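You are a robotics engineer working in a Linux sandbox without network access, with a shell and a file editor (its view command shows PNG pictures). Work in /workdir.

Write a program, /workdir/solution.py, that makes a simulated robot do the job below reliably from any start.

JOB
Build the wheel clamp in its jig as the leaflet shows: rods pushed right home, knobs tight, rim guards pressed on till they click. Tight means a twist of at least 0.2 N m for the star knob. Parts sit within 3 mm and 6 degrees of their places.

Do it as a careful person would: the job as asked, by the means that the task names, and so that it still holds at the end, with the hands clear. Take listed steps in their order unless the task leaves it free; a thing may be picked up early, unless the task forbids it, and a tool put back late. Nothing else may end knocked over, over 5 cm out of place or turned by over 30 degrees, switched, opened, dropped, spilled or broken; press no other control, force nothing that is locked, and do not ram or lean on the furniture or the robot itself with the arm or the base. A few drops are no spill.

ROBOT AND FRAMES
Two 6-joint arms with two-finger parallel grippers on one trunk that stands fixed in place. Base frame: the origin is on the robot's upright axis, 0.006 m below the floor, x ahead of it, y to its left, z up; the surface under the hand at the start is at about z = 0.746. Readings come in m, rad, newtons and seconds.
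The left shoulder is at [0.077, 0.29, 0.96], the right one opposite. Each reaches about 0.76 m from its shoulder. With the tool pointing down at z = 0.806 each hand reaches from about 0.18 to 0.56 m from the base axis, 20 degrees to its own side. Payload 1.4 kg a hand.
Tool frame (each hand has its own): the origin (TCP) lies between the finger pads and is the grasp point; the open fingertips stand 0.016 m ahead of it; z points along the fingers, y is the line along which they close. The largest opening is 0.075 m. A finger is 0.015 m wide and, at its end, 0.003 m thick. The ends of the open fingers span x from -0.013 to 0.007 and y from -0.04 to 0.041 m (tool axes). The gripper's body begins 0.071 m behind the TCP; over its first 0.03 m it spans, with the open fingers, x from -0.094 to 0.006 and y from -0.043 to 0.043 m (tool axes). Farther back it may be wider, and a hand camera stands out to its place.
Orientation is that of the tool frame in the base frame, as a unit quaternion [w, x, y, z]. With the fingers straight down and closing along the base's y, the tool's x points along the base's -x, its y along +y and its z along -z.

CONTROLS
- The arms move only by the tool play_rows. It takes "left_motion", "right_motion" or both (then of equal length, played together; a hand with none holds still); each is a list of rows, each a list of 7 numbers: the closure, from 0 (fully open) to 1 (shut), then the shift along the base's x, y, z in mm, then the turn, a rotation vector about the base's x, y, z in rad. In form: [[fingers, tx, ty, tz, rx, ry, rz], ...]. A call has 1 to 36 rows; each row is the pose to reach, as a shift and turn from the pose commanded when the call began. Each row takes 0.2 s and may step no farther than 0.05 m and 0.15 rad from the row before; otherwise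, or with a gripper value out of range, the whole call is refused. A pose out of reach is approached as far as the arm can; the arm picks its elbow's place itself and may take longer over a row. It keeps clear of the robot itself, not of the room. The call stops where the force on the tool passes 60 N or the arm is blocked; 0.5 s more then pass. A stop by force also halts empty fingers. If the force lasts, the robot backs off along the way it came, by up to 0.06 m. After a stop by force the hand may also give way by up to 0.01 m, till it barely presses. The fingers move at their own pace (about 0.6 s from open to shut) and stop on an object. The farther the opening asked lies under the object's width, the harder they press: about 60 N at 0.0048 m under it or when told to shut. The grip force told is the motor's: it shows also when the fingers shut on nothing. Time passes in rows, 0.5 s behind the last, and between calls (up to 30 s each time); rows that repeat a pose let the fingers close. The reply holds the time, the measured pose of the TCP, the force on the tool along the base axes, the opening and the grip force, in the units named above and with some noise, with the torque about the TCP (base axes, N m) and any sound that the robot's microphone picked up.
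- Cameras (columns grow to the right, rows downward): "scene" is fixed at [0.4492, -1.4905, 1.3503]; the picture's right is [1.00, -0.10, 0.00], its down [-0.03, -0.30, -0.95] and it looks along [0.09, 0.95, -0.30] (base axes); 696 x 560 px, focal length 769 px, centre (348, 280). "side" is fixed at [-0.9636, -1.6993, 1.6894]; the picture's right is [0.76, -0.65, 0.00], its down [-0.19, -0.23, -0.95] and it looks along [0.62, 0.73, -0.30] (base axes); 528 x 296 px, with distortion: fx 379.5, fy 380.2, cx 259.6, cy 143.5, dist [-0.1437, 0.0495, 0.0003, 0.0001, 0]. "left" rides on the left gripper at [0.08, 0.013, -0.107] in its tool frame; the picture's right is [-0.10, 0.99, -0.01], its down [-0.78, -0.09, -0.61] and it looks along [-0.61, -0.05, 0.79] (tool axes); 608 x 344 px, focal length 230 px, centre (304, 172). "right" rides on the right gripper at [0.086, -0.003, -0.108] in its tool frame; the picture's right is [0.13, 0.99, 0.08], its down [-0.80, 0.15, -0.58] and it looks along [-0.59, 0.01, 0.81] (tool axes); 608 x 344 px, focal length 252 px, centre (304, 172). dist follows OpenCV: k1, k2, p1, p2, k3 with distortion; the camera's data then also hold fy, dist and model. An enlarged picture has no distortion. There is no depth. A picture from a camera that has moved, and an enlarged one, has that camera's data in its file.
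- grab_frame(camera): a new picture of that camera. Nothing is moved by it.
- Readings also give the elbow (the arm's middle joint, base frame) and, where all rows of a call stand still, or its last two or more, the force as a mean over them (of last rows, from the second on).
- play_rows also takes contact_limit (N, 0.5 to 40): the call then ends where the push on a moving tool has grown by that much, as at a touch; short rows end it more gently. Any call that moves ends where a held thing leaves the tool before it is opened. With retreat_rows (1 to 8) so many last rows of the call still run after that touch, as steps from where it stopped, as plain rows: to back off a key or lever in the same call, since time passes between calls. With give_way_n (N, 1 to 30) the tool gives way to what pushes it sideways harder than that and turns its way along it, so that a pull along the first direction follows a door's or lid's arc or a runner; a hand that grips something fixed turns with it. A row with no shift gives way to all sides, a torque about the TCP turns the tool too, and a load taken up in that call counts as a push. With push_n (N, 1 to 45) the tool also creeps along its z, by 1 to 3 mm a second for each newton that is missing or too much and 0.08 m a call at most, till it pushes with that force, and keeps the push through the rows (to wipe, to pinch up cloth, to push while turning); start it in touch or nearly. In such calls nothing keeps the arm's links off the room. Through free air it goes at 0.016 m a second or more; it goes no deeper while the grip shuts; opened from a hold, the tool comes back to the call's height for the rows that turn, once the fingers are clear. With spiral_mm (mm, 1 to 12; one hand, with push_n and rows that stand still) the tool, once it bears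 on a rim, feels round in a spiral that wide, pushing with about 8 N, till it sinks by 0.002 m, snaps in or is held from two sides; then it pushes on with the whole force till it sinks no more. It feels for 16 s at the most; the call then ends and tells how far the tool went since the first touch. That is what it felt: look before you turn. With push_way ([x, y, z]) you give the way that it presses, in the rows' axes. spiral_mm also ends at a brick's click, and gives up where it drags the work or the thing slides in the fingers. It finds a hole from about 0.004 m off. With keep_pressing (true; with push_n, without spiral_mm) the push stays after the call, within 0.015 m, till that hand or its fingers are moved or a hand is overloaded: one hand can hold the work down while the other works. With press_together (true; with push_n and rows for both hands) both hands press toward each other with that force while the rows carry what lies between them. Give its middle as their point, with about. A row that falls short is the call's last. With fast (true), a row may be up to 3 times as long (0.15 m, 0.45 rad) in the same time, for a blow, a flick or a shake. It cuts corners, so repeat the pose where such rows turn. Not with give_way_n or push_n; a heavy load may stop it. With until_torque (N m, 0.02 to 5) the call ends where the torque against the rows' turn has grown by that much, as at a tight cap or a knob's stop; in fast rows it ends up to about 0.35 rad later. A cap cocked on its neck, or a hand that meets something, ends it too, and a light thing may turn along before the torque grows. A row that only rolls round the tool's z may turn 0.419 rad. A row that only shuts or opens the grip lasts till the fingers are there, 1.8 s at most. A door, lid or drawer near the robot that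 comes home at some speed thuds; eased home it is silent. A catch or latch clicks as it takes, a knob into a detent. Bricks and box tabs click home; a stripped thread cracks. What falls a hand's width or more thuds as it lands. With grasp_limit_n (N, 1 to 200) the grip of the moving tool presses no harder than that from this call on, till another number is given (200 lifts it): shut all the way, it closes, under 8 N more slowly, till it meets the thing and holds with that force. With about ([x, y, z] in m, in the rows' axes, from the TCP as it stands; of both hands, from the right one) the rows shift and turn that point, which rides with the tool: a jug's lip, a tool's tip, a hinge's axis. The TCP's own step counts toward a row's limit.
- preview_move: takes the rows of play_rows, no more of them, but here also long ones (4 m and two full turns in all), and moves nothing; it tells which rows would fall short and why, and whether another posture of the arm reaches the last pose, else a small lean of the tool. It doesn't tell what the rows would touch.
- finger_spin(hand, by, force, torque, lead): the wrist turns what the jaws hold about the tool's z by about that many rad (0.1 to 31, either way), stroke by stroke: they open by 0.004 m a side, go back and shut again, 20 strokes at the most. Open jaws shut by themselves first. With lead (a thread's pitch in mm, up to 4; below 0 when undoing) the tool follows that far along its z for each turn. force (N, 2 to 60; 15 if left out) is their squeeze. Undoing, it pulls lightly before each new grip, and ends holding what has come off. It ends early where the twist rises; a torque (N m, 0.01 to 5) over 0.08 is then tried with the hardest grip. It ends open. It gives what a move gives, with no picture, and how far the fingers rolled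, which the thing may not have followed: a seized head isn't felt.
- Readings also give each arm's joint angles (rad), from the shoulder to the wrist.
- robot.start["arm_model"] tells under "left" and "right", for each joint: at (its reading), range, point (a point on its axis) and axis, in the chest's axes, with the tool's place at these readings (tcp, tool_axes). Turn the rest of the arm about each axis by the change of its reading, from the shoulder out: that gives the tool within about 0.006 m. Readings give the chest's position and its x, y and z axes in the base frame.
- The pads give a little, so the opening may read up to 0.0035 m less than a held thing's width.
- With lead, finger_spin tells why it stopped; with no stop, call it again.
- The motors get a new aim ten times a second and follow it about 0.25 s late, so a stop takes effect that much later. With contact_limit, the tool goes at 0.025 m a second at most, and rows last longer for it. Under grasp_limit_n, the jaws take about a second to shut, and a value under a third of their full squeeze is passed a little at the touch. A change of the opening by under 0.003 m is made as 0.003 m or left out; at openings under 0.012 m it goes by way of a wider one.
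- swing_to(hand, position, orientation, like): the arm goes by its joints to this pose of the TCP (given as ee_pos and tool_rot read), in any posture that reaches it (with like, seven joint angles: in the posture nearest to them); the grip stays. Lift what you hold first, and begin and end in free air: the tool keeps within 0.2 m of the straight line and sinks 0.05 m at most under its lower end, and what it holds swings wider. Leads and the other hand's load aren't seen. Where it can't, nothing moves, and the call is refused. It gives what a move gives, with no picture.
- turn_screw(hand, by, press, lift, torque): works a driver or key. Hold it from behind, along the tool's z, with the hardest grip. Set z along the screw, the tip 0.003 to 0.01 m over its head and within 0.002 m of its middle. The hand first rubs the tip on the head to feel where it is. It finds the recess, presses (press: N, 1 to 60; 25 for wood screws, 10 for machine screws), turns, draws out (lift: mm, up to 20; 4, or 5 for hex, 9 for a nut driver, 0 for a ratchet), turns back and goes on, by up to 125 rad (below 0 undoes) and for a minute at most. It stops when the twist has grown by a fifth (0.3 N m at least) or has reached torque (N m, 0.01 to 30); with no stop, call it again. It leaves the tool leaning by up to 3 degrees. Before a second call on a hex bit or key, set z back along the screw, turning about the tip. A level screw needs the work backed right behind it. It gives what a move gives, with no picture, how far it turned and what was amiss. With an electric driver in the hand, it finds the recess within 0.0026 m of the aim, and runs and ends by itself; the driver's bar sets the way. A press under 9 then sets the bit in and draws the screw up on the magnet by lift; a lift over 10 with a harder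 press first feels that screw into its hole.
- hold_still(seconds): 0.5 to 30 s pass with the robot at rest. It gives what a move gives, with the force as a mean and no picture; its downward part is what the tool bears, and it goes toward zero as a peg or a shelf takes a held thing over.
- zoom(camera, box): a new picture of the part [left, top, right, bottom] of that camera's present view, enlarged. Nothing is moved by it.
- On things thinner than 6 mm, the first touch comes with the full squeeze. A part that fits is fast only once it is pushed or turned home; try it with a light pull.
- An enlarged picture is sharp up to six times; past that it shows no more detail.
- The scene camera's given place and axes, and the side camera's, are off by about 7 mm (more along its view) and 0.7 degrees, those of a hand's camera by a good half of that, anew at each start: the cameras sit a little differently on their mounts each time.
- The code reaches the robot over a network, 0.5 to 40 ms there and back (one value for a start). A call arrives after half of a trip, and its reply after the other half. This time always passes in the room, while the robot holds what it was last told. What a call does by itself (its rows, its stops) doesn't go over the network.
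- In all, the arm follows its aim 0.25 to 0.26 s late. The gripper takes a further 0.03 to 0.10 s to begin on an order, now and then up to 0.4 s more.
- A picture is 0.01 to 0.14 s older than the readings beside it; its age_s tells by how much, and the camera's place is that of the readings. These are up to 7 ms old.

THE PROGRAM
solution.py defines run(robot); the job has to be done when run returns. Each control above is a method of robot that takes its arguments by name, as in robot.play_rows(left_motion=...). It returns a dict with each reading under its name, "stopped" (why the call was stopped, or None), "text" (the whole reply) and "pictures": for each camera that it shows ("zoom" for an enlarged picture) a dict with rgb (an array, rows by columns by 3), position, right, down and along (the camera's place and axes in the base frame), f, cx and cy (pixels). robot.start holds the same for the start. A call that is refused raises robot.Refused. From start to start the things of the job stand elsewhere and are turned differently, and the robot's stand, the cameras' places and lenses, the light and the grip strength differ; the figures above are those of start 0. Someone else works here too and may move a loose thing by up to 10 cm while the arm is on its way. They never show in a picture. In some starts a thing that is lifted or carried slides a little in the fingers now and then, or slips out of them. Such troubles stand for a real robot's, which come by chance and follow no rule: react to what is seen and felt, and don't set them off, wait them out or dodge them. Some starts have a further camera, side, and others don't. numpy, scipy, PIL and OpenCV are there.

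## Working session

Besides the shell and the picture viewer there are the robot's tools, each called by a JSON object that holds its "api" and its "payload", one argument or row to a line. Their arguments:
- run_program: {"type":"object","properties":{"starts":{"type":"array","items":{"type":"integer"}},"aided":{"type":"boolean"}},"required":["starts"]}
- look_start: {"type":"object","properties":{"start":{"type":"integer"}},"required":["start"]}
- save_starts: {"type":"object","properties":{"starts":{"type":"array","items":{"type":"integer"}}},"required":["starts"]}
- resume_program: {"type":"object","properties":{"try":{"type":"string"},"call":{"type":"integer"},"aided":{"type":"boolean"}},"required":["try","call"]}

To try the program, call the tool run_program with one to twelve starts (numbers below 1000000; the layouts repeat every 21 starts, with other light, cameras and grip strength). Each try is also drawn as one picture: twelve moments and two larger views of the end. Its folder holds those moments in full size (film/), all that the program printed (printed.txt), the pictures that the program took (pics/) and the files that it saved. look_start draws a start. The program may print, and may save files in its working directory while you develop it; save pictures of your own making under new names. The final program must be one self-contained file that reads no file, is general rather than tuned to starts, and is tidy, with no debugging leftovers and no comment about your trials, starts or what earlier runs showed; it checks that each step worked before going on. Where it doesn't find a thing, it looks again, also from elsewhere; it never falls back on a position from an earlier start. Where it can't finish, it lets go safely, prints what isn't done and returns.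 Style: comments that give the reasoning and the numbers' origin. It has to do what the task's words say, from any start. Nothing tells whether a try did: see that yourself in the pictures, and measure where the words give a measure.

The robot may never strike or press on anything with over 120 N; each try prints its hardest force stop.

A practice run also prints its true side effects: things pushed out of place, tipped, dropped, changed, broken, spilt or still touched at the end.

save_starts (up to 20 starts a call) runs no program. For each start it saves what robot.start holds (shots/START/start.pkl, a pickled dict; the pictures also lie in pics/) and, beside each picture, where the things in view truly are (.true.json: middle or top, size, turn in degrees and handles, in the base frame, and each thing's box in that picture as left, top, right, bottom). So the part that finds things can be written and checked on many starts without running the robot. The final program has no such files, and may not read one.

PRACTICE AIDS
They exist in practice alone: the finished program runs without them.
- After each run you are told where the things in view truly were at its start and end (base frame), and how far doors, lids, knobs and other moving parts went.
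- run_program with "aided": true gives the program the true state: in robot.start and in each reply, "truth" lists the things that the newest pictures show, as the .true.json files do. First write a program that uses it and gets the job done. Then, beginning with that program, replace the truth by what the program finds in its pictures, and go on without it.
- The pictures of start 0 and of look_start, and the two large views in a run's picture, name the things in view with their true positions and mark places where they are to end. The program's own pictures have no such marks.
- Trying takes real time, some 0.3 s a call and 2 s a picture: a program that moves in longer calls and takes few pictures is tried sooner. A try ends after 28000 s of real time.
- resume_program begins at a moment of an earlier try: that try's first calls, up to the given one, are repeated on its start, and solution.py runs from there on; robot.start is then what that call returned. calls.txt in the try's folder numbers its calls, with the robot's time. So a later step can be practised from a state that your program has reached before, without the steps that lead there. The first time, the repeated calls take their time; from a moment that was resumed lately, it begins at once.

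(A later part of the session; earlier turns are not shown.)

```bash
cd /workdir && cat src/40_arm.py src/50_bench.py
```

```text
# ---------------------------------------------------------------------------------------------
# The arms. Link lengths and joint ranges are those of robot.start["arm_model"], put into a
# closed form: a turn about the upright, three pitch joints, a sideways joint and a roll.
# ---------------------------------------------------------------------------------------------

ARM_BASE = {'left': (60, 300, 960), 'right': (60, -300, 960)}
SHOULDER, UPPER_ARM, FOREARM, WRIST_LINK, ELBOW_BEND = 20, 264, 252.2, 73.8, 0.2398
TOOL = at(44, 0, 166.6)  # the tool frame, seen from the middle of the wrist
# The elbow is kept a little short of straight, where it could flip over.
JOINT_LOW = np.array([-1.9, -1.536, ELBOW_BEND + 0.15, -1.536, -1.536, -2.059])
JOINT_HIGH = np.array([1.9, 2.059, 3.054, 1.536, 1.536, 2.059])
WIDEST_GAP = 75

# How an arm differs from its readings: joint offsets, sag of each joint per N m of its load,
# a twist of its base and a twist of the camera on its bracket. Usual values and their spreads.
OFFSETS, SAG, BASE_TWIST, CAMERA_TWIST = (slice(6 * k, 6 * k + 6) for k in range(4))
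USUAL_ERRORS = np.r_[np.zeros(6), np.array([0, 0.04, 0.04, 0.5, 1.2, 0]) * DEG, np.zeros(12)]
ERROR_SPREAD = np.r_[np.array([2, 2, 2, 4, 4, 4, 0.01, 0.04, 0.04, 0.25, 0.5, 0.01]) * DEG,
                     20, 20, 20, np.full(3, 0.1 * DEG), 5, 5, 5, np.full(3, 0.4 * DEG)]


class Trouble(Exception):
    """A step did not work out."""


def links(q):
    """The frames of the six joints and of the tool, seen from the arm's base."""
    q = np.moveaxis(np.asarray(q, float), -1, 0)
    steps = (spin(2, q[0]), at(x=SHOULDER) @ spin(1, q[1]),
             at(z=UPPER_ARM) @ spin(1, q[2] - ELBOW_BEND), at(z=FOREARM) @ spin(1, q[3] + ELBOW_BEND),
             at(z=WRIST_LINK) @ spin(0, q[4]), spin(2, q[5]), TOOL)
    return list(itertools.accumulate(steps, np.matmul))


def joints_for(T):
    """Joint angles for tool poses seen from the arm's base; too far gives a straight elbow."""
    wrist = T @ inv(TOOL)
    turn = np.arctan2(wrist[..., 1, 3], wrist[..., 0, 3])
    M = spin(2, -turn) @ wrist
    pitch = np.arctan2(M[..., 0, 2], M[..., 2, 2]) % (2 * math.pi)
    out = M[..., 0, 3] - SHOULDER - WRIST_LINK * np.sin(pitch)
    up = M[..., 2, 3] - WRIST_LINK * np.cos(pitch)
    bend = np.arccos(np.clip((out ** 2 + up ** 2 - UPPER_ARM ** 2 - FOREARM ** 2)
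                             / (2 * UPPER_ARM * FOREARM), -1, 1))
    lift = np.arctan2(out, up) - np.arctan2(FOREARM * np.sin(bend), UPPER_ARM + FOREARM * np.cos(bend))
    return np.stack([turn, lift, bend + ELBOW_BEND, pitch - lift - bend - ELBOW_BEND,
                     -np.arcsin(np.clip(M[..., 1, 2], -1, 1)),
                     np.arctan2(M[..., 1, 0], M[..., 1, 1])], -1)


def joint_loads(q):
    """The torque (N m) of the arm's weight on each joint, from a rough mass (kg) for each link."""
    frames = links(q)
    points = [frame[..., :3, 3] for frame in frames]
    along = frames[6][..., :3, 2]
    centres = [(points[k] + points[k + 1]) / 2 for k in range(4)]
    centres += [points[4] + 20 * along, points[4] + 80 * along]
    weights = 9.8e-3 * np.array([0, 1.4, 1.0, 0.5, 0.4, 0.7])
    loads = []
    for j, axis in enumerate((2, 1, 1, 1, 0, 2)):
        moment = sum(w * (c - points[j]) for w, c in zip(weights[j:], centres[j:]))
        loads.append((np.cross(moment, -EZ) * frames[j][..., :3, axis]).sum(-1))
    return np.stack(loads, -1)


def camera_pose(picture):
    axes = np.array([picture['right'], picture['down'], picture['along']]).T
    return pose(nearest_rotation(axes), 1000 * np.array(picture['position']))


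def eased(count):
    """Fractions of a way for about `count` rows at full pace, with a soft start and end."""
    if count <= 1:
        return np.ones(1)
    paces = np.r_[0.35, 0.7, np.ones(math.ceil(max(count - 2, 0))), 0.65, 0.3]
    return np.cumsum(paces) / paces.sum()


class Arm:
    """One arm with its gripper and camera. `reading` and `aim` (the commanded pose) are in the
    robot's own terms; all other poses are true ones, with the arm's errors taken out."""

    def __init__(self, robot, side):
        self.robot, self.side = robot, side
        self.base = at(*ARM_BASE[side])
        self.errors = USUAL_ERRORS.copy()
        self.sounds = []
        self.take(robot.start)
        self.aim, self.opening = self.reading, self.gap
        self.wide = robot.start['pictures'][side]
        self.told_mount = inv(self.reading) @ camera_pose(self.wide)
        self.load, self.hold = None, None  # the thing in the fingers, and its pose in the tool frame

    def take(self, reply):
        w, x, y, z = reply[self.side + '_tool_rot']
        self.reading = pose(Rotation.from_quat([x, y, z, w]).as_matrix(),
                            1000 * np.array(reply[self.side + '_ee_pos']))
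        self.gap = 1000 * reply[self.side + '_finger_gap']
        self.force = np.array(reply[self.side + '_force'], float)
        self.torque = np.array(reply[self.side + '_ft_torque'], float)
        self.stopped = reply.get('stopped')
        self.sounds += [word for word in ('click', 'thud', 'crack') if word in reply.get('text', '')]

    @property
    def true_base(self):
        return nudged(self.base, self.errors[BASE_TWIST])

    @property
    def mount(self):
        return inv(nudged(np.eye(4), self.errors[CAMERA_TWIST])) @ self.told_mount

    @property
    def tool(self):
        return self.true_pose(self.reading)

    def true_pose(self, reading):
        q = joints_for(inv(self.base) @ reading)
        return self.true_base @ links(q + self.errors[OFFSETS] + self.errors[SAG] * joint_loads(q))[6]

    def joints(self, T):
        """The joint readings at which the tool truly stands at T, and how far (rad) the nearest
        joint then is from its limit: below zero, T is out of reach."""
        true = joints_for(inv(self.true_base) @ T)
        q = true - self.errors[OFFSETS]
        q = q - self.errors[SAG] * joint_loads(q)
        slack = np.minimum(q - JOINT_LOW, JOINT_HIGH - q).min(-1)
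        return q, np.minimum(slack, true[..., 2] - JOINT_LOW[2])

    def play(self, aims, **options):
        """Play one row for each aim. Calls are kept short, so no turn in them nears 180 degrees."""
        closure = float(np.clip(1 - self.opening / WIDEST_GAP, 0, 1))
        for first in range(0, len(aims), 30):
            part = aims[first:first + 30]
            rows = [[closure, *twist_to(self.aim, aim).tolist()] for aim in part]
            self.take(self.robot.play_rows(**{self.side + '_motion': rows}, **options))
            self.aim = self.reading if self.stopped else part[-1]
            if self.stopped:
                raise Trouble(f'the {self.side} arm was stopped: {self.stopped}')

    def follow(self, path):
        """Move through closely spaced joint readings, at 28 mm or 0.1 rad a row."""
        aims = self.base @ links(path)[6]
        steps = [twist_to(a, b) for a, b in zip(aims, aims[1:])]
        rows = np.cumsum([0] + [max(norm(s[:3]) / 28, norm(s[3:]) / 0.1, joint / 0.1, 1e-6)
                                for s, joint in zip(steps, np.abs(np.diff(path, axis=0)).max(1))])
        path = np.column_stack([np.interp(eased(rows[-1]) * rows[-1], rows, q) for q in path.T])
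        self.play(self.base @ links(np.vstack([path, path[-1:]]))[6])

    def shift(self, twist, pace=12.0, about=None):
        """Move the aim by a shift (3 numbers) or a twist (6), at `pace` mm a row."""
        twist = np.r_[twist, np.zeros(6 - len(twist))]
        count = max(norm(twist[:3]), 150 * norm(twist[3:])) / pace
        pivot = self.aim[:3, 3] + (0 if about is None else about - self.tool[:3, 3])
        self.play([shifted(turned(self.aim, t * twist[3:], pivot), t * twist[:3]) for t in eased(count)])

    def reading_for(self, T):
        q, slack = self.joints(T)
        if np.min(slack) < -0.04:
            raise Trouble(f'out of the {self.side} arm\'s reach')
        return self.base @ links(q)[6]

    def go(self, T, pace=12.0):
        """Aim straight at T. The soft joints then rest a few mm short of it."""
        self.shift(twist_to(self.aim, self.reading_for(T)), pace)

    def settle(self, T, within=0.6, rise=1.0, tries=6):
        """Correct the aim till the tool is at T: `within` mm sideways and `rise` mm in height."""
        wanted = self.reading_for(T)
        for _ in range(tries):
            miss = twist_to(self.reading, wanted)
            if norm(miss[:2]) < within and abs(miss[2]) < rise and norm(miss[3:]) < 1.5 * within * DEG:
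                return True
            self.shift(0.8 * miss)
        return False

    def set_gap(self, gap):
        self.opening = min(gap, WIDEST_GAP)
        self.play([self.aim] * 2)

    def view(self, picture=None, tool=None):
        """The view that a picture gives, or without one the view to expect from a tool pose."""
        lens = picture or self.wide
        if picture:
            self.reading = camera_pose(picture) @ inv(self.told_mount)
        blockers = [hull.moved(inv(self.mount), 1.2) for hull in finger_hulls(self.gap)]
        view = View(np.asarray(lens['rgb']), lens['f'], lens['cx'], lens['cy'],
                    (self.tool if tool is None else tool) @ self.mount, blockers)
        view.arm, view.reading = self, self.reading
        return view

    def look(self, points=None, margin=8.0):
        """Take a picture, enlarged so that it just holds the points with `margin` mm round them."""
        if points is None:
            return self.view(self.robot.grab_frame(camera=self.side)['pictures'][self.side])
        wide = self.view()
        pixels = np.clip(wide.project(points) + 0.5, 0, wide.size)
        border = margin * wide.f / max(apply(inv(wide.T), points)[:, 2].mean(), 50)
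        low, high = pixels.min(0) - border, pixels.max(0) + border
        size = wide.size * np.clip(((high - low) / wide.size).max(), 1 / 6, 1)
        corner = np.clip((low + high - size) / 2, 0, wide.size - size)
        reply = self.robot.zoom(camera=self.side, box=[*corner.tolist(), *(corner + size).tolist()])
        return self.view(reply['pictures']['zoom'])


# ---------------------------------------------------------------------------------------------
# The bench: what stands where, and how a hand gets about without touching it.
# ---------------------------------------------------------------------------------------------

ROOMY = 25.0  # mm of clearance beyond which more is of no use
SIGHT = 18 * DEG  # the middle of the camera's free sight, from the tool's z towards the fingers


class Bench:
    def __init__(self, robot):
        self.arms = [Arm(robot, 'right'), Arm(robot, 'left')]
        self.scale = 1.0
        self.kinds = make_kinds(self.scale)
        self.things = []
        self.jig = None
        self.table = 746.0  # as the task gives it, till it is measured
        self.unseen = 90.0  # till the bench is surveyed, anything up to this height may stand on it

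    def hulls(self, without=None, near=None):
        """The solids that may hide something; with `near`, only those within 200 mm of it."""
        return [hull.moved(thing.T) for thing in self.things if thing is not without
                and (near is None or thing.distance(near[None], 0)[0] < 200)
                for hull in thing.shape.hulls]

    def clearance(self, tools, balls, without=(), table=True):
        """For each tool pose, the least distance of the balls that ride on it from anything."""
        centres = np.einsum('nij,bj->nbi', tools[:, :3, :3], balls[:, :3]) + tools[:, None, :3, 3]
        centres, radii = centres.reshape(-1, 3), np.tile(balls[:, 3], len(tools))
        bottoms = centres[:, 2] - radii
        free = np.minimum(bottoms - self.table - self.unseen, ROOMY) if table else np.full(len(radii), ROOMY)
        for thing in self.things:
            if thing not in without:
                low, high = thing.corners.min(0), thing.corners.max(0)
                near = np.flatnonzero(bottoms < high[2] + ROOMY)
                for k in (0, 1):
                    off = np.abs(centres[near, k] - (low[k] + high[k]) / 2) - radii[near]
                    near = near[off < (high[k] - low[k]) / 2 + ROOMY]
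                if len(near):
                    gaps = thing.distance(centres[near], ROOMY + radii[near]) - radii[near]
                    free[near] = np.minimum(free[near], gaps)
        return free.reshape(len(tools), len(balls)).min(1)

    def balls(self, arm, gap=None):
        """The hand and what it holds, as balls in the tool frame."""
        balls = hand_balls(max(arm.gap, arm.opening) if gap is None else gap, arm.mount[:3, 3])
        if arm.load is None:
            return balls
        low, high = arm.load.shape.bounds
        grid = itertools.product(*(np.linspace(a, b, 2 + int((b - a) / 14)) for a, b in zip(low, high)))
        points = apply(arm.hold, list(grid))
        return np.vstack([balls, np.column_stack([points, np.zeros(len(points))])])

    def travel(self, arm, T):
        """Bring the tool to T through free air: up, across and down, as low as is safe."""
        balls = self.balls(arm)
        ends = np.array([arm.true_pose(arm.aim), T])
        first, last = joints_for(inv(arm.base) @ np.array([arm.aim, arm.reading_for(T)]))
        best = (-math.inf, None)
        for height in self.table + np.array([0, 60, 90, 120, 150, 180, 220, 270]):
            for drawn_in in (0, 0.15, 0.35):
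                over = ends.copy()
                over[:, 2, 3] = np.maximum(over[:, 2, 3], height)
                over[:, :2, 3] += drawn_in * (arm.base[:2, 3] - over[:, :2, 3])
                stops = [first, *np.clip(arm.joints(over)[0], JOINT_LOW + 0.03, JOINT_HIGH - 0.03), last]
                path = np.vstack([np.linspace(a, b, 2 + int(np.abs(b - a).max() / 0.025))
                                  for a, b in zip(stops, stops[1:])])
                tools = arm.true_pose(arm.base @ links(path)[6])
                free = self.clearance(tools, balls, [arm.load])
                gone = np.cumsum(np.r_[0, np.linalg.norm(np.diff(tools[:, :3, 3], axis=0), axis=1)])
                # The ends may be tight; away from them the path has to gain room, up to 18 mm.
                needed = np.minimum(np.minimum(free[0] + gone / 5, free[-1] + (gone[-1] - gone) / 5) - 2, 18)
                spare = (free - needed).min()
                if spare >= 0:
                    return arm.follow(path)
                if spare > best[0] and free.min() > min(free[0], free[-1], 6) - 3:
                    best = (spare, path)
        if best[1] is None:
            raise Trouble(f'no free way for the {arm.side} hand')
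        arm.follow(best[1])

    def park(self, arm):
        """Hold a hand high over its own side of the bench, out of the other one's way."""
        outward = math.copysign(25 * DEG, arm.base[1, 3])
        T = arm.true_base @ spin(2, outward) @ at(260, 0, 0) @ facing(0, 15 * DEG)
        if norm(twist_to(arm.tool, T)[:3]) > 30:
            self.travel(arm, T)

    def viewpoints(self, arm, point, distances, slopes, rolls=(0,)):
        """Reachable, free tool poses that show a point in the camera's free sight, along lines
        `slopes` degrees from the upright. Returns them with their joint readings."""
        grid = np.array(list(itertools.product(distances, slopes, range(-180, 180, 15), rolls)), float)
        slope, towards, roll = grid[:, 1:].T * DEG
        tools = facing(towards, slope) @ spin(2, roll)
        tools[:, :3, 3] = point - grid[:, :1] * tools[:, :3, 2]
        tools = tools @ spin(1, SIGHT) @ at(*-arm.mount[:3, 3])
        q, slack = arm.joints(tools)
        good = (slack > 0.1) & (tools[:, 0, 3] > 170) & (np.abs(q[:, 0]) < 1.3)
        good[good] = self.clearance(tools[good], self.balls(arm), [arm.load]) > 20
        return tools[good], q[good]
```

```bash
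cd /workdir && cat src/60_calibrate.py src/70_survey.py exp/hook.py exp/e6.py exp/e7.py tools/dev.py tools/build.py tools/truth.py tools/pr
```

```text
# ---------------------------------------------------------------------------------------------
# Calibration. The hands truly stand up to 8 degrees and some cm from their readings, far more
# than the fits of this kit allow. Each hand looks at its own fingers and at the bolted jig from
# several postures; that gives the arms' errors, the jig's place, the table and the kit's size.
# ---------------------------------------------------------------------------------------------

CALIBRATION_VIEWS = 8
JIG_SCORE = 0.4  # a true fit finds 0.5 to 0.75 of the jig's edges


def blobs(view, hue, width, least=12):
    """The middles of the strongly coloured patches of a hue (degrees), largest first."""
    h, s, v = cv2.split(cv2.cvtColor(cv2.blur(view.rgb, (3, 3)), cv2.COLOR_RGB2HSV))
    mask = (np.abs((2.0 * h - hue + 180) % 360 - 180) < width) & (s > 100) & (v > 40)
    _, _, stats, middles = cv2.connectedComponentsWithStats(mask.astype(np.uint8))
    areas = stats[1:, cv2.CC_STAT_AREA]
    return [middles[1 + k] for k in np.argsort(-areas) if areas[k] >= least]


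def fit_jig(shape, T, view):
    """Fit the jig from a rough pose. Its many parallel edges offer false fits, so several
    distances and headings are tried."""
    sight = unit(T[:3, 3] - view.eye)
    starts = [found for depth in (-24, -12, 0, 12, 24) for turn in (-3, 0, 3) for found in
              slide(shape, nudged(T, np.r_[depth * sight, turn * DEG * EZ]), view, 40, 2)]
    best = Fit(T)
    for _, start in sorted(starts, key=lambda found: -found[0])[:4]:
        for _ in range(2):
            fit = refine(shape, start, [view], spread(15, 3 * DEG), level=2, most=800)
            start = fit.T
        miss = twist_to(T, fit.T)
        if fit.count > 150 and norm(miss[:3]) < 70 and norm(miss[3:]) < 14 * DEG and fit.score > best.score:
            best = fit
    return best


def spot_jig(bench, view):
    """The best fit of the jig to any orange and blue patches that lie a pocket's pitch apart."""
    fits = [Fit(None)]
    for pixels in itertools.product(blobs(view, 20, 16)[:8], blobs(view, 222, 22)[:8]):
        orange, blue = view.at_height(pixels, bench.table + POCKET_FLOOR)
        ratio = -POCKET_Y['sliding bracket'] * bench.scale / max(norm(blue - orange), 1)
        if 0.75 < ratio < 1.3 and norm(blue - view.eye) < 650:
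            middle = view.eye + ratio * (blue - view.eye) - POCKET_FLOOR * EZ
            T = at(*middle) @ spin(2, heading(blue - orange) - 90 * DEG)
            fits.append(fit_jig(bench.kinds['jig'].shape, T, view))
    return max(fits, key=lambda fit: fit.score)


def fit_fingers(arm, views):
    """Where the open fingers lie in the tool frame that the camera's told place implies."""
    shape = finger_edges(arm.gap)
    views = [View(v.rgb, v.f, *(v.centre + 0.5), arm.told_mount) for v in views]
    starts = [found for depth in range(-15, 16, 3) for found in
              slide(shape, at(*unit(views[0].eye) * depth), views[0], 14, 1)]
    fits = [refine(shape, T, views, spread(4, 0.4 * DEG), believed=np.eye(4))
            for _, T in sorted(starts, key=lambda found: -found[0])[:3]]
    return max(fits, key=lambda fit: fit.score)


def whitener(covariance):
    return np.linalg.inv(np.linalg.cholesky(covariance))


class Calibration:
    """Least squares over all sightings of the jig and of the fingers."""

    def __init__(self, bench):
        self.bench = bench
        self.sightings = {arm: {} for arm in bench.arms}
        self.fingers = {}
        self.jig = None  # x, y, z, heading, size

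    def add(self, view, fit):
        seen = inv(view.T) @ fit.T
        axes = np.kron(np.eye(2), view.T[:3, :3])
        # The arm model itself is good to about 0.5 mm and 0.1 degrees at the camera.
        model = lever(seen[:3, 3]) @ np.linalg.inv(spread(0.5, 0.1 * DEG)) @ lever(seen[:3, 3]).T
        picture = np.linalg.inv(axes.T @ fit.info @ axes) + np.linalg.inv(spread(0.2, 0.1 * DEG))
        seen[:3, 3] /= self.bench.scale
        self.sightings[view.arm][view] = view.reading, seen, whitener(model + picture), fit.score
        if self.jig is None:
            self.jig = np.r_[fit.T[:3, 3], heading(fit.T[:3, 0]), self.bench.scale]

    def residuals(self, x):
        self.jig = x[:5]
        jig = at(*x[:3]) @ spin(2, x[3])
        out = [[(x[4] - 1.03) / 0.05]]
        for arm, deviations in zip(self.bench.arms, x[5:].reshape(2, -1)):
            arm.errors = USUAL_ERRORS + ERROR_SPREAD * deviations
            out.append(deviations)
            if arm in self.fingers:
                fit = self.fingers[arm]
                weight = np.linalg.cholesky(fit.info + spread(100, 1)).T / 2
                out.append(weight @ (arm.errors[CAMERA_TWIST] - twist_to(np.eye(4), fit.T)))
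            if self.sightings[arm]:
                readings, seen, weights, _ = map(np.array, zip(*self.sightings[arm].values()))
                tools = arm.true_pose(readings)
                expected = np.linalg.inv(tools @ arm.mount) @ jig
                miss = np.hstack([expected[:, :3, 3] - x[4] * seen[:, :3, 3],
                                  rotvec(expected[:, :3, :3] @ seen[:, :3, :3].transpose(0, 2, 1))])
                out.append(np.einsum('nij,nj->ni', weights, miss).ravel())
                out.append((tools - readings)[:, :3, 3].mean(0) / 8)
        return np.concatenate(out)

    def solve(self):
        bench = self.bench
        x = np.concatenate([self.jig] + [(arm.errors - USUAL_ERRORS) / ERROR_SPREAD for arm in bench.arms])
        steps = np.r_[10, 10, 10, 0.03, 0.03, np.ones(len(x) - 5)]
        self.residuals(least_squares(self.residuals, x, x_scale=steps, loss='soft_l1', f_scale=2.5,
                                     max_nfev=15).x)
        bench.table, bench.scale = self.jig[2], self.jig[4]
        bench.kinds = make_kinds(bench.scale)
        bench.jig = Thing(bench.kinds['jig'], at(*self.jig[:3]) @ spin(2, self.jig[3]))
        # The leaflet's stand is behind the jig; the hands keep out of all the room it may take.
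        bench.things = [bench.jig, Thing(bench.kinds['leaflet'], bench.jig.T @ at(x=320)),
                        Thing(bench.kinds['stand'], np.eye(4))]

    def revise(self, arm):
        """Fit the earlier pictures again, now that their cameras' places are better known."""
        for view, (reading, _, _, score) in list(self.sightings[arm].items()):
            view.T = arm.true_pose(reading) @ arm.mount
            fit = refine(self.bench.jig.shape, self.bench.jig.T, [view], spread(15, 3 * DEG), most=800)
            if fit.score > score:
                self.add(view, fit)
            view.cache.clear()
        self.solve()


def first_sight(bench, arm):
    """Look over the middle of the bench, from one place after another, till the jig shows."""
    spots = [(520, 60), (450, -60), (450, 200), (620, 0), (520, -200), (520, 320)]
    for x, y in ([bench.jig.T[:2, 3]] if bench.jig else []) + spots:
        tools, q = bench.viewpoints(arm, np.array([x, y, bench.table]), (340, 380), (30, 40, 50))
        if len(tools):
            bench.travel(arm, tools[np.argmin(np.abs(q[:, 4:]).sum(1) + 4 * np.abs(tools[:, 0, 1]))])
            view = arm.look()
            fit = spot_jig(bench, view)
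            if fit.score > JIG_SCORE:
                return view, fit
    raise Trouble('the jig was not found')


def calibrate(bench):
    calibration = Calibration(bench)
    for arm in bench.arms:
        arm.opening = WIDEST_GAP
        bench.park(arm)
    for arm in bench.arms:
        tips = finger_edges(arm.gap).start
        finger_views = [arm.look(apply(arm.tool, tips), 12)]
        calibration.add(*first_sight(bench, arm))
        finger_views.append(arm.look(apply(arm.tool, tips), 12))
        calibration.fingers[arm] = fit_fingers(arm, finger_views)
        calibration.solve()
        tools, q = bench.viewpoints(arm, bench.jig.middle, (230, 290, 350), range(15, 66, 10),
                                    range(-60, 61, 30))
        # Postures as unlike as can be tell the joints' errors apart.
        chosen = [int(np.argmin(np.abs(q[:, 4:]).sum(1)))]
        while len(chosen) < 2 * CALIBRATION_VIEWS:
            unlike = np.linalg.norm((q[:, None] - q[chosen]) * [2, 1, 1, 1, 1, 0.5], axis=2)
            chosen.append(int(np.argmax(unlike.min(1))))
        chosen[:CALIBRATION_VIEWS] = sorted(chosen[:CALIBRATION_VIEWS], key=lambda k: q[k, 5])
        for k in chosen:
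            if len(calibration.sightings[arm]) > CALIBRATION_VIEWS or arm.joints(tools[k])[1] < 0:
                continue
            bench.travel(arm, tools[k])
            view = arm.look(bench.jig.corners, 10)
            fit = fit_jig(bench.jig.shape, bench.jig.T, view)
            if fit.score > JIG_SCORE:
                calibration.add(view, fit)
                calibration.solve()
        calibration.revise(arm)
        bench.park(arm)
        if len(calibration.sightings[arm]) < 5:
            raise Trouble(f'the {arm.side} camera could not measure the jig')
    return calibration


# ---------------------------------------------------------------------------------------------
# Finding the parts. Colour only says where to try; the edges decide what is there.
# ---------------------------------------------------------------------------------------------

# Survey postures: distance of the tool from the arm's base, its lean, and the arm's turns
# outwards (degrees). Together they show each spot within reach in three pictures or more.
SURVEY = ((300, 0, (55, 20, -20, -55)), (430, 10, (-42, -10, 22)), (560, 22, (20, -4, -28)))


def survey(bench, arms):
    views = []
    for arm in arms:
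        for reach, lean, turns in SURVEY:
            for turn in np.sign(arm.base[1, 3]) * np.array(turns) * DEG:
                tools = np.array([arm.true_base @ spin(2, turn) @ at(r) @ facing(0, (lean + more) * DEG)
                                  for r in range(reach, reach - 200, -25) for more in (0, 8)])
                tools[:, 2, 3] = bench.table + 170
                good = (arm.joints(tools)[1] > 0.05) & (bench.clearance(tools, bench.balls(arm)) > 20)
                if good.any():
                    bench.travel(arm, tools[good][0])
                    views.append(arm.look())
        bench.park(arm)
    return views
# ---- dev hooks ----
import pickle, time, traceback, base64, zlib
np.set_printoptions(suppress=True,precision=2,linewidth=200)
LOG=[]; TRUTH={}
class Rec:
    def __init__(s,robot): s.r=robot; s.start=robot.start; s.Refused=robot.Refused; s.n=0; s.clock=0; s.last=robot.start; s.truth=robot.start.get('truth')
    def __getattr__(s,k):
        def f(**kw):
            r=getattr(s.r,k)(**kw); s.n+=1; s.clock=r.get('clock',s.clock); s.last=r
            if r.get('truth') and r.get('pictures'): s.truth=r['truth']
            extra=[l for l in r['text'].split('\n') if l and not l.startswith(('left','right','clock','chest'))]
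            if extra and not r.get('pictures'): print('   #%d'%s.n,k,extra)
            return r
        return f
def P(*a): print('[%d %.0fs]'%(ROBOT.n,ROBOT.clock),*a)
def tw(t): return np.r_[t[:3],t[3:]/DEG]
_look=Arm.look
def look(self,*a,**k):
    v=_look(self,*a,**k); v.n=ROBOT.n
    LOG.append(dict(n=v.n,side=self.side,f=v.f,c=v.centre+.5,T=v.T,reading=v.reading,gap=self.gap,mount=self.mount,truth=ROBOT.last.get('truth'),fits=[])); v.log=LOG[-1]
    return v
Arm.look=look
def dev_run(body):
    def run(robot):
        global ROBOT
        ROBOT=Rec(robot); t=time.process_time()
        try: body(ROBOT)
        except Exception: print(traceback.format_exc())
        P('end; cpu %.0f'%(time.process_time()-t))
        pickle.dump(LOG,open('log.pkl','wb')); print('\n'*3000)
    return run
def restore(robot,blob):
    c=pickle.loads(zlib.decompress(base64.b64decode(blob))); b=Bench(robot)
    for a,e,t in zip(b.arms,c['errors'],c['told']): a.errors=e; a.told_mount=t
    j=c['jig']; b.table,b.scale=j[2],j[4]; b.kinds=make_kinds(b.scale); b.jig=Thing(b.kinds['jig'],at(*j[:3])@spin(2,j[3]))
    b.things=[b.jig,Thing(b.kinds['leaflet'],b.jig.T@at(x=320)),Thing(b.kinds['stand'],np.eye(4))]
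    return b
_f=Arm.follow
def follow(s,path):
    _f(s,path); r0=s.reading; qa=np.array(ROBOT.last[s.side+'_joint angles'])[[1,3,4]]; s.play([s.aim])
    P(s.side,'q',path[-1],'ik-q',(joints_for(inv(s.base)@r0)[1:4]-qa)/DEG,'lag',tw(twist_to(s.aim,r0))[:3],'creep',tw(twist_to(r0,s.reading))[:3])
Arm.follow=follow
@dev_run
def run(robot):
    b=Bench(robot); c=calibrate(b)
    P('jig',c.jig[:3],c.jig[3]/DEG,'scale %.4f'%c.jig[4])
    for a in b.arms:
        e=a.errors; P(a.side,'off',e[OFFSETS]/DEG,'sag',e[SAG][1:5]/DEG,'base',e[BASE_TWIST][:3],'cam',tw(e[CAMERA_TWIST]),'%.2f'%c.fingers[a].score)
        R=[]
        for r,seen,w,_ in c.sightings[a].values():
            s=seen.copy(); s[:3,3]*=b.scale; R.append(tw(twist_to(b.jig.T,a.true_pose(r)@a.mount@s)))
        print('   res',len(R),np.sqrt(np.mean(np.square(R),0)))
    pickle.dump(dict(jig=c.jig,errors=[a.errors for a in b.arms],sight=[[x[:3] for x in c.sightings[a].values()] for a in b.arms],told=[a.told_mount for a in b.arms]),open('cal.pkl','wb'))
    for v in survey(b,b.arms): v.log['tag']='survey'
    a=b.arms[0]
    pt=apply(b.jig.T,[320,0,150]); tools,q=b.viewpoints(a,pt,(450,500,560,620),(60,70,78))
    b.travel(a,tools[np.argmin(np.abs(tools[:,0,1]))]); v=a.look(apply(b.jig.T,[[230,-200,0],[230,200,0],[400,200,260],[400,-200,260]])); v.log['tag']='leaflet'
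BLOB='eJytmnk4VP37x5ERkUSIkqWSfanIVp9jyRqVLFmyLynJziRbQjKRiCIqZE2WhFQ+hywh29j3sczYlxRS4tfzfK/n6Xq+/Txc37r/mOuaa857zn2f85r3/fncZ/wo7x4VJ/szvKP4cJsu2NlG4Vgc3C45YkVMLS87W4tccrN3tTN3djbHRuHoTJ2tLS87uLg6u1m6RkVG4TB/HhmF2+xg9Z9DIqM0yAKjFMktooKjtKP4NMg1MIFR5zE4jJUr1tH6DwmFjVRUyI3/fLoJRy4XpaWlpb76Pf580SBzjbIIUeRzCMWcE5QNQG7VMLztfmyMpD+y1BAlD0Zmj40/DH8SDuYGXhAIcrMg6vvhOCprZ+fLzi5R56L4zlOe3/xHBudp/jr/zu9vtocoophZ+f0B9Nfg3WdPs2+LO8N086/bpR+7gUrptkDqB36g7dk7MZmdCXDKhe+BRHUKOCvQzN0X2SLbtsXRMJeAgOMOnxuvVyoAxgTH84L9l0DBVqFtZlux4MG2E8Xk11tfqfZ0GbylYENumek3JGaugiVMNcP45q3oQqtEEkOeAbxWREhqETGBWoLifKZ0iyV7ZBwtZ7IW4BsW+FUrtRuY5zZJeWUwIO3cJwp6PK1A8L7sIq00E+Dpbvp4V5oj/KPStavrZh9Zdc2wg1Xes0+S4gPAK3UaxwSJx0Bato4sZuEt7FO6hetXF4Ndh/3tEdY4MLsUwliE3ydb94Atd7/jQRD2kdrFmg4BRhPchTyPfEBKgiQqOBEG+oqld5AuzsmYKQqYdFAeQhkYX+Lzbu1Edsj7vxxKO4C0S8dadjvJwpwB6yoGpX3QnPkYq4gnoeRN7KKRxOevIEz2RHiCyhQsGcnMjmFlRdWtmZRVav1AyDalyrPOdpBYmpbIR1L/szprHMbFzva86x/38f+9lZQalEF/lusXxpm9iAmcgi80lQ9MeNpBTqVwkkN+B8B91p+0bsAiMQ7llAQyE+Bu6O5kuDoDcPsDz5m5hQBheteCS9GnEb7XxhIR+R1w/qa+bNP0DYDkKWqaX5+C0hTcDz/jbiFk/xr/we7f8ove2R/z7sILSKPIZutOmAGnh14NKjbGQsZHinpCkdJIYZYq4Ru+F0zNmSVEj2cD2WSfQe5jk+AUg4VvnORZ1H1I8EKm6CQg0u+ZSQ3LBhRqWDpa2j4YdrKvmo8c+z/mR6VB9Wd+ClzkZGQr9hcknmt+AP/+VT9ilHv5UOU3HBC+dGyhun92XR21i1jwUXw0jAv6QLGdOx8esDZ59k54bZ2cmk+YXuMNKGWqYGfxqhvgBviJE8xtwJK60KbN2/Knko/fULbPa26DJ+2Ddrkw5wJ9m+X5ZI930OBblHVuBBlaO/LIgFHB6m8dpmsLnDa8B32+xUX0akVAzsD0va5dT6DrDCMP8yITwvdF74uB1wk0ku8qq7quE/LHJQyO+rebrJ9+XNjFZBzQ+Cqv1DD0Q3YLm+mBPDzwMQg0el7vjzhxHHn+QHoAWpM2aZ09TYA6ny7rvvQkgttn8n1N29TRwXJqX++EShjBvRrb8JIEoaabybN6IuzD1yzsmg/9qeJ/xvoQRjwGlPoxXXAs4NTdwMABaEveupnr2AiUihLBvmxjRYNWXxg6vxiHz4/ev+nsXwBPGI8E8tkMACmmy8vWLhZom1e9/eTedniOuerR2KNxIAWw3NJjXZD5xhnGSZzL/5jfPyB0k/Q+Ve78ccMQWozpllz1vAb9711NtSf/tK5ux5T3qKxGKJAUy2Whyq6A3tPvXXloF9bUKXAc0KRujwasOyjp6XuIQNOWh6wIlIHSQYErrQOeP5V8sPWU1OTMEFRo7n5OvqcMXt68iDEibweP6L4wXE/cj7wsT+D3G/vxex1ljczkwrRCk1Z5012JGeCCsZuVsX8TKIoesdnsYIjQcLnSG4YrIahfnsBhE/cNQCjYPVY8caIOuO6YPFkbQYRSQ+r5zlgSUNg6/bbd9yri+W27Xm7SNHwUeZ1n1DIWuppeOV5hiQefkxLqFZxkkVt0pAo7bCU8M/kpLuXhCDzXzPbqbPswzOHo7raWwv1U8T9jfQgtiT42pD1EGCtK/TmvCoXhHmrP32WOwB2VGO/LTXSo4BOv3QQ8EVKryezWCycAyyJ36uQQArC7fORuRYglOlPBLNrC3wJEY0cjKbdNAC4W1uXJqG7oNnv4XXzlb4Ew4q3ESA7nxiH0WlUhZR+Jg1lnHoaPK66vOyoZvyJZnAxkPbdK8a4mAfVtB8af6a7tvIWPX/TECF4HDacIn+FyJ+CmS4v5WE4Az3EZQuZq7j+VTCm4fIWJYgBasGmNSlqWwDiDa7Dsawd4Mo7/ZLFXCYEr/G65vD9041wRd2r2NMDtfsNOAa+zYPHgoaP3Z8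pBpkZ/QnvwQUQu1VRaeVwaTb+eF28z67oBCO8ONy0cZG2CW6o5YPjXQSj2zHQ2QnMUIGXXuK/1XkFupuTJPj44De+JL4neDGoBbDRbSW8a8+EIWYnKp1FjZPVzNG8tWTVsIuyQoXs8AlEvcSH31GHY80lJ+jbfr0M46dHRWX58GGpfLgo0p38P2KM8Sl+VjEAyeq38SH5W9ATL+/hM0VbYsZRoTKU6BljosJcwAQTA96Ezg3vCAqUsFE79bEYCWkXhLXzag4Ce4nC+u2U3PKldUnGL9Fsg1GrLtO2g3DiE2IDCG4ObXWEi5ginf+H6OkzcfMPJkGug7A13OFNdHnwjgq/JqJhbUycT1RWYzxQEOjI9lckMW8A555akXH0ScBdGsbKb3H4qeTXfKdWLhQA1KPD7MQYFEB61chPbXwPYx/D9pyyYkSJ884M9Qq5/6zhzaHrqDZtg9/l9SdJSycBIhoP5xaUomGcQQ1+6RQDJsJeW8owWR8m5WgVYrrptAMI+7NAXtlwCtKG0clJYJsEC2w93Dnr0gvputcTWq34Ij47GQ9zIIMS+Vw7zFCOBww6HTNJtuoDSrFFMP1BFiroN9yfnDcH7Czo2ASxZ8PbS8Sr5A2OQXsMCX/v619sxjkZJQiFiFB6gN34RITsMZts3Wwo+LobiMHALFbcg2nchoBZhTQfmYfnxFjzvgY+knm2k8AzYS79MsSvGDL1oiko3Ow0DuUMUdB8rRgBll6NFw+1qSEUoHM4zdPwf8/sHhEbKMtQJjPMbhvCYwyMFWRUPcE7Hx6SNde22+lc8rJXs09KwB2ZeTJL2Sw2QRSV65+G5z2vqROddd/vIp0Hpj0lL1FrdgGfbfnQP1wDgo9ikN53xsxOW7i6yGssiQEa5g7iekJvQcRqT/PVlDmQ7lMGXeUgWHegJpHga+wPefa0uK8JB9TDvBlvVKcs8yIxTpHlWGArJY/3nJCtOonrjOr3vbRXQU+zBOVRbPDYA4aVNp9k5SqfhmGDD06zielhu8PmcgX8pMOVkJKc56Y9EdgTktIrkQVeGEg45YRJoVC2hppwnAUkrZx4aVkX0PFeaWQpLE7RiiDfLRIlg7nraoaluIhQVVbnmefzXnfB1yrFWnH4L9IgN1tqSSgT3+JaJcwgRcO4IHvU+exSV5Y7FS70eAvos1uPf4jogr+1KcucXImA8PyN0T94CJV4IfRNAOwK0G6+NU+8cBrIkI62MQTy8FD58wbzktzhhCoEK81h3405I8pZnZ9KOBWy3tX3o69fXKWS8LQ3yz4CWSnLKyOsaOKieDXZxLK6pO1Cj2Poh8S50PG3o+0l3CJQij/LmWDrB4aDCfGXhn/dilHUC7bM+g1D2aFUGYWs1OIg8uE7L3Aap7oufbpJRRKRidi2GHv6hM/WLSL2R0QJZ1J91y7s/B1sPT7lElb2H3Bzqj1pPnUI9L9BlNu5QRwLG5HlujmxkTejjVPmGPXkC2kylitgzloIe2js8PTv7AUtS46FMFh9EgN5fTOhMN1hy4FQViSaB+Wb9ttssg6DEVkfpyDNehPQ0xLWVswm6n+JQRBRJgFn7wjS1LhF+YZp1yNf5dQjL+CvTbu7LAV5KliTQPwLibrU0EiWJoIkfBlfHyKB1VI2y+pvawIcnqQYXsMMw9oT7J8wKEVyZqiIL322BCs067Wv8MgXSPTqmOpOqwCXFL2GrZM2QfP8crfxm1/8xv39AeNHhwb00hY1DqNEgfLomIQpQyUsd8GhdX5c2+fXFyVOZsJGmcnvz6wbIRl+zzUh7bQgFjL09Vt84ARcJAW8F7BB4/3YTz8cH9cD94ozRvj0/O2HP9iyNXc4EGLD71WbPF28Bpk5SeCdZG/Shu1jt4y6KkAba8MYaP3Rt9QR1BoiHmHfO1ZO7UgF7M7uM/9ZaOByiFipmcgIV3lIbxm+qiJxa/JZ78NxGnLAw5cQRgYPtkNXsiehnnjHQuTjXwLyVAGxMwp+wqPgiy+QheWkVU+AktZiq4a1WIBv/laE7tAy8P+Qd255/DhFXTiiolXgKRXvB6qF4AhiybVOoU5+Aq9divl5a+fURjQez0v7Wm6NAoyHP8dWubqDI/nSIqasPnH1BFSkUJYWGjKhIvyAPBR5odF3nue9tu/WKI8ubYXClCFOYx2eBKuW90q4KHgaerdclHWz7oZljAlNP7yDMUinUuBPwWyAcSLD2le1ae4323zEZMm+QI+QOTN6JS43fWB9CrGOZoPc2H9h6YpFzVLgAnhfYaanfsPb5HgYq48/lJEPqYskH6s31wLh/+X69+zhYtDJVCbv/s/l/887o9FPph5qvd4ntelgCXNqEKIR318BhV3bZ5FgFhDB3+5UhzvlvnXveKxkzxVpoRMF4/t1QCsSGzU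WnW5WCiytXuBhLeNHtEtc1e5iU0C2ad5qXP7tsAMKW6JVFH6tmOGiua7OQMQhQoVImOY5R4JqH+eoQ7IXwpVNT+DlOgTcvv1DWpXcAfhTyHNTJA+JFtCfLSWZIzFvLaM7mBijerr1jhUACOYGUJO6xYTisH5l59dKvOyEvWW69q9ogaH7yNV6wrw/Iub0/OXaMCJLrLfzunDqC+mmoJJBL10JihBeXnBQJ4jeZCeJXiaDjXVr8vVVzlGgkrdVvPAZO61Q/4GYdgHpl86T0FjzcM3coQYv3t0DoLee35yrVxp3wPnOp0YG5K2CblJ2+f8D6ujzSQJ8noz3c1U+p54UmwH6aqbcFCmtDeKP4oFKmxWNIxa1nvXtnO5DxwabP2w+Dbt65htezP29MDuu66ZHE+qFnnK5Yl1Ie2BQa4PAytR4qptS5FrRzoqiv0tkchh+X6nKQwoPTJY2wzIBMs/HoI8gbq+liTERBpUOt9dnFZSj0nGVSdVAE9b3ovwIS/9qYWK8zsHb9ljmxEDQFnUbT+ErDXQAUi+Tpy+gA8XJubdmMfgjffKCxeqcV2OLdkdCwOgPK2k923a3FwvlLJkOXxYyQGgm3b5KZHXD3veonRe9cYArjdPnQ9++L6RkIP2X16264tyFWIX0BgmsUPgHjL2bAVqa3hSIC6YB+N+mWqyU3wkKWP8tQ1AvUdrQozO0vhjSLh+zqeSeBwidqi2BdUzRFwWS1lH4S2KNdiR3KBfDjQHWXhFIfJH7ry36h/FvWhXflXrwxDNw4iOX8gnmXnkVBv6PKQEljfZ0Er+Bhce1IeDda9PYt2VpovODpYcGy9mYobrK0Q8srA+htGTk+e6oX7LH2DUvZ3geGy4slWdWsfyq5J06vNqGjFbpWwvYl5VR4v7b9Y33VVZDoQX7/nUANaMaaK1pbX/hbN0h7bAdndTI8uuOZZ4hMKCjKs8u9GJQMDDAEd5cRccTtyQeGq/m6aJOc0kxll/MG3NC7m84o6XI17KlJvzGIH4d1k++ODwEC0Dx31DVXzQexwN9lDMaNwwPiAY/1e7rAGwc+5tjwdnDqxN17NMUSiD37FvP+7zvspY67+FmVNji7fWWv6eQoZFo9gne+++tu6KsjsVR+bAymEHq85I4SAEWZsN8j4Tao2hkTdK2fDjm5KFI89iEXNgjpNtuw9QOjvd0NJYQJ0HBgzBNNMkTZO3T3CIUMgd7RoVCFChJQys9ewSi0waiUcE9S1M/WsLH8/gFhiXVtZ879jbfkRklxz+7SW3As8Th5vNj6EL6hMLCh5H0OjuGZgnwaIcwK6+ko/rw2hIl7VZfu6cXDVwEMGGXZHkAVZI+59XYY3JmXfBqq//O60Orm2QydrUT4lPEeriXCCq4meOyr+nwLHhQh3WDI50S9kXnroLEfOj2pNnjR9hWMbDrf0JdZCLfoL43LS+ZBr85daTzTmqh0rd6tLiF1NDKM78j1LxuZFQ6Pm+2ZK8RDJWN727lpIizxO+6XokcEKxPuuie+eSEFbzoS6DqnoD1qcrJ7sg24vR1LlvqYDC8PPmRiemqIaEivalEu18AtEpz4E2rDMId9MTCiYQROt0upXun69TFN1M7XdI+XBqEDPvCk+1Av8NcVfvHk2zA09V6RjZfgRfDyNMbbrV7AVI0d1rurRwGUVvfiYRgGTCoOtGKuBqj18ebtlY/GgNynuM0HNbuBK+ulx3HELijW0o8WWP0WCLVm2ndI52wcQqv2RO3WxGjojgtnMhdfH0KTXBQtWykBS9s9F1mzS+AlExHZ+uy1xzv6ywk94p+SYZEspAt+1gXsxUOXRXCt4IaOakcJzY/13V/hJm4/eEhlAHIK0IB81eewIoYlZ3dJA+CHTluuDYih3EEP5GTlf+jMFNuip+hfwMcup+MZPqTBkKAFO/Irp4GXsFdgVdwhNMN0a//HMFW01lGgpU14I7PCfVI1+oGfJqBJPZvG2Wd4CPduOlwx0QFYPhrsCAj2Qao26RNr0/ug9uBJ68mVYZAQXFtvnzYI969KMtA0XkRorUx4llpfQBMfLNmqEgm6USmbCzaRINc1Vk7P27/uhKVfhh/FEl7Ce4Nahx1mRoBLEJ9Z3XcIO2T9m7omxZGMyvQq0cB+sEvL5o7pd8frDJt/ta1zCIzdvSbUNWGI0kYzbtdJ/+6MD/YrUGY0QmcPa81nQd1Qwv9hjXvcb4Hwc/1hTuLHjUP4tfFbxasdFlAj/6HKsZ71dRlGhk8G3j4GFDNP93J9LYDEW6+nhcPWfuRnay0gOvAqEeLbZHlyFodA7e2Uu8sUl0FcrGOSD9nPEKrRnsWKm/ZBlq+uZ+7nVMICzHjOkssguE5Tw8iQJYNSDiDY540/dIXxZeHPI6qg0lk5e9paLGBoLN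jV8Ok9qCPEktv2aiOksU1sH3UPIX37S/JvH97ImIb907kOarYpqE1odDxy8D0g2HwWkb3XBoQW1LuaX/gjC9F++T6PqsEoXv7MksQMcApKN1F9VwjnGiSD9OhNkDlm49i+s+3w4RxeuO8YDsbjrTgf1kxBHRk2HgPuX3dCv9FElWiRVhCwIqxlzTUNHCmceyQcc4AEzUrPnAMzKrrNQf/g+R7gUY5d3B1RCxMYziymtk6A1/OCwxZcumgq20XKiifjgN5ym0nF/UZ4ADLGqGr1Q7klhs32fRf/x/z+AWFM2B57Jt61xyb/HXsZQ60wtsqgf6RLUi1hfd1VB2XJSqtESKh9MiY8VQeZ2/rCQ/u+rqk7fe/BDPORdGAcH/Kh5eAAuHzNsIl5qhn0MGrHWrL+vB8jcgRr74kagNhrvnKEdzdAtGpd4hMZZ4gL6TpLnSaGmI0HPJ809vhbR9jicXbPyRpodMJn70pSEvB0Fdf2qIqGmjhflu0s0oj+xJXAB4OLgPlByUhk5kbGNI6qouc7hwZgkOL9Z7koAWg8bi9YvDMMlFKdzZmKvJCAJ9nthvzjYBtRMRF7sw+IdC1HfH7UAt4s2h2mVziD7NSr4jvytBRqcb7FHIomgRO8+6iKZUkwt2ZhJVXg153w7nQYo1YfAVhe7D9jeaMT0Dro+IRSjIKjlK3iKan8KHmWyzf36OuwnGvzdBzfJDSJpMoOsu4DLvxSdu9UDVFJ2rDVMbEJUFbOUezv3wg3O+Gj9zr0QoWgfj7usN/ihO4q6frYtxt3wqQkL7u4/BvAxDTrML3q+u1Y22T8gEzHS5ggiBmuzXwLdaQOXixdWLsdvx57XVUmkgEe0zYnydZ2g2BOLjhfUwfmhdRZ7HFOP5XMVRJxj6azHy5Uu3U6tL8Ex53aJbhbG+HR6OiXX7fLIweyl7z0pH7o6COfz2+iK4P5DtbLzTqJ4GsAewQtTIc6glNP81I4kJWPZQxUesKo2GtM2BfnjbRj3yNc0pYuhfBLoJuad8EI8HyIFdNUIwIph2Ct3jQvJMKkKbTcZgY8ZYt259hbBbgYR3yvfMqBHTtjTNyprZGruJ7n4GkFnE3hLMnMHQa9OVV00e9HoFo9v6H6b3h0F0LBQFGNEMGnA/tLhNXzAGZor+CxxhGwVJ7lH1XHgxZyR6rJxvbA/Wk1OgLao1DEtGTC+WAf4Ke18yzGGaKTqo+qsMJD4IGhv3585jA8Mqw6IqrYB+eO72zDhfwWCD30pQdJuRuHsINDCRH1TAYVUqtqDe/X13XkmIdhFp9DvRCHAJaDDwHNlyV+Abe1dcb+m2387WMhlV1XJmtwO+B+9U1HYHgY2G7pV9Mk/NyOh9vsc6ILB2EN8Rxtq9wrsNXh/SZ1t2a44P2kGN/HgWKKssi6rv8YJNA0SZynupAEr4fz8zUrJYMrT7PVLud5gacu++Wp7rAiirgDtVmJumgR3/2Q/NqNzArZX5pX3pXAw8R5DQ8Fu2lwarnMjsiNAt499RcjEH9ktNhF+7rLMIiPtyMX18IDu4CKGxUdJBiobHj66msnJNgg3DO7lwRPNjpcnTSHcMC7W15my/f3PO9PDR75dSdE1S6Jbj8wAw4zYm8rqNcAGP6FVi7vJbDc0aLS08yFGuMK7BDFbHjzTF55tfw7eCiU486y0QwwjNUcMTtkjNY679ds/r7MeOnSsxD7choqfBGNt6aohJ1klQM3WX4LhEey9EQL2zcOIbjPeCv4/nWw9XGyxI2w9Z3wYhX3wix3EnTwO8OnzP8OyiMGCldS1m7jOvzRl91tPcDNFF/5qq4h4BHVcWn7Yi/oyXoynXnW66eS1VhO3PfIJsFu+8WrMgUpIMGQaK6wtRASKd7QsKkcQHJKc+MW1X48uuMaoxyky6qE02MdcsetXgNi32qn9rmn0EhDGuvgqoycqBbm6eiVQc3yrtP6xW1kd9zwmNnzhF0n+Hx0Ybg0bhS8tSm5PbmZAAqUMHP8t3yQ03Nq9EdnJgDQoRC/PF0GhQ8sbp2DvVBLeqb1k4oDwvGMLLuBBw8N79kSfElDoIhXQ8jTeAQ+KfAMLs/6dSe8eoz8w5GsIRBZ7s+XY9sIX89s4/LtHQHfei2X9Kr50A9dFkir4yiMCpEW1XXrhj17II1Nbx8IDtjcj40wRGU4qoqYeKpB7z6ccUjhBKTR5lUcs+uFX8PjeLqwvwXCpIyt85y9G4cw56N/5vzJRHCzeS9WAl1fd6ZS+hRbQDJc5nbriJBzAovCaRWSg2vrMq5axYj0pcPbS01Ygswg2F9O6xN3kgAIFw0xZRw/1nZ/RahTlQ/7iWHI+2xk+Z5/GTj7YSvTgAUBhr5yquilkkGNHqrsuSb9Qzco+f5OSe5TyPzg8/4phjiQuySWIt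VbCU3lrM33MaiiH96nLou6a6M9XxpQ3tK/5oTW1jhK18v2Vv//n+Z/3HCb8G3+e8nKQfPThGO+sSNwJKh47DSGCJPfu7SJ7z2DWNG6JwrEzQB2YUYyTjYIcs8J86dLvwR+MKeI8xs3+i22uLuK1xtc4LyvJSlPhFV1ySXxEyNgllvv+hlmQ/Tfr/X6QCaw7l3sq3oFWRNen0szH4fvDbZHulUOQCkhq6O4vboIAetwk6xuBhBpV9Q70oohYNo5GqSUDAncoRjbhl3I9ui3NixN9+HNB0s22nUDsKjr1g7xqHEw67FN42XTxvKzdhP5P1qsHW8='

@dev_run
def run(robot):
    b=restore(robot,BLOB); a=b.arms[1]; OUT=[]; b.unseen=65
    b.park(b.arms[0])
    for tilt,z,psi,roll in ((15,885,-14,0),(35,850,-12,0),(22,900,5,-70)):
        R=np.arange(400,720,1.); Ts=np.array([a.base@spin(2,psi*DEG)@at(r,0,z-960)@facing(0,tilt*DEG)@spin(2,-roll*DEG) for r in R])
        q=joints_for(inv(a.base)@Ts); 
        seq=[1.5,1.25,1.1,1.0,.9,.8,.7,.6,.45,.6,.8,1.0,1.25]
        for n,e in enumerate(seq):
            k=np.argmin(np.abs(q[:,2]-e))
            if q[k,3]>1.5 or b.clearance(a.true_pose(Ts[k])[None],b.balls(a))[0]<5: continue
            if n==0: b.travel(a,a.true_pose(Ts[k]))
            else: a.follow(np.linspace(joints_for(inv(a.base)@a.aim),q[k],8))
            v=a.look(b.jig.corners,15); f=fit_jig(b.jig.shape,b.jig.T,v)
            T=b.jig.T@inv(f.T)@v.T@inv(a.mount); d=tw(twist_to(a.tool,T)); M=spin(2,-psi*DEG)[:3,:3]
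            P(joints_for(inv(a.base)@a.reading),R[k],'%.2f'%f.score,(M@d[:3]).round(1),(M@d[3:]).round(1),'lag',twist_to(a.aim,a.reading)[:3].round(1))
            OUT.append((a.reading,T))
    pickle.dump(OUT,open('out.pkl','wb'))
import sys,glob,pickle,time; sys.path.insert(0,'/workdir/tools')
for _f in sorted(glob.glob('/workdir/src/*.py')): exec(compile(open(_f).read(),_f,'exec'))
from vw import mont
np.set_printoptions(suppress=True,precision=2,linewidth=170)
def overlay(view,items,others=(),k=1,im=None):
    im=cv2.resize(view.rgb,None,fx=k,fy=k,interpolation=cv2.INTER_CUBIC) if im is None else im
    for j,(sh,T) in enumerate(items):
        _,px,_,_=edge_samples(sh,T,view,others,most=900,spacing=4/k)
        for x,y in np.round((px+.5)*k-.5).astype(int): im[y,x]=[(255,0,255),(255,255,0),(0,255,255)][j%3]
    return im
def rundir(run,start): return glob.glob(f'/workdir/runs/*{run}_start{start}')[0]
def load_views(d,tag=None,ns=None):
    out=[]
    files=sorted((f for f in glob.glob(d+'/pics/*.png') if '/000_' not in f),key=lambda f:int(f.split('/')[-1].split('_')[0])); log=pickle.load(open(d+'/log.pkl','rb'))
    for L,fn in zip(log,files[-len(log):]):
        if (tag is None or L.get('tag')==tag) and (ns is None or L['n'] in ns):
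            rgb=cv2.imread(fn)[...,::-1].copy()
            v=View(rgb,L['f'],*L['c'],L['T'],[h.moved(inv(L['mount']),1.2) for h in finger_hulls(L['gap'])]); v.log=L; v.n=L['n']; out.append(v)
    return out
class ROB: start=pickle.load(open('/workdir/shots/0/start.pkl','rb'))
def load_bench(d):
    c=pickle.load(open(d+'/cal.pkl','rb')); b=Bench(ROB)
    for a,e,t in zip(b.arms,c['errors'],c['told']): a.errors=e; a.told_mount=t
    j=c['jig']; b.table,b.scale=j[2],j[4]; b.kinds=make_kinds(b.scale); b.jig=Thing(b.kinds['jig'],at(*j[:3])@spin(2,j[3]))
    b.things=[b.jig,Thing(b.kinds['leaflet'],b.jig.T@at(x=320)),Thing(b.kinds['stand'],np.eye(4))]; b.cal=c
    return b
def tw(t): return np.r_[t[:3],t[3:]/DEG]
#!/usr/bin/env python3
# build.py [dev file ...]: concatenates src/*.py (+ dev hooks) into solution.py
import sys,glob
s=''.join(open(f).read() for f in sorted(glob.glob('/workdir/src/*.py')))
for f in sys.argv[1:]: s+='\n\n'+open(f).read()
open('/workdir/solution.py','w').write(s); compile(s,'solution.py','exec'); print(s.count('\n'),'lines')
import json,glob,numpy as np
def truth(s):
    T={}
    for f in glob.glob(f'/workdir/shots/{s}/pics/*.true.json'):
        for t in json.load(open(f))['things']:
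            T[(t['name'],tuple(t['centre']))]=t
    return sorted(T.values(),key=lambda t:t['name'])
#!/bin/bash
# pr RUN START [tail]
grep -v '^$' /workdir/runs/*$1_start$2/printed.txt | cut -c1-${4:-230} | tail -n ${3:-60}
```

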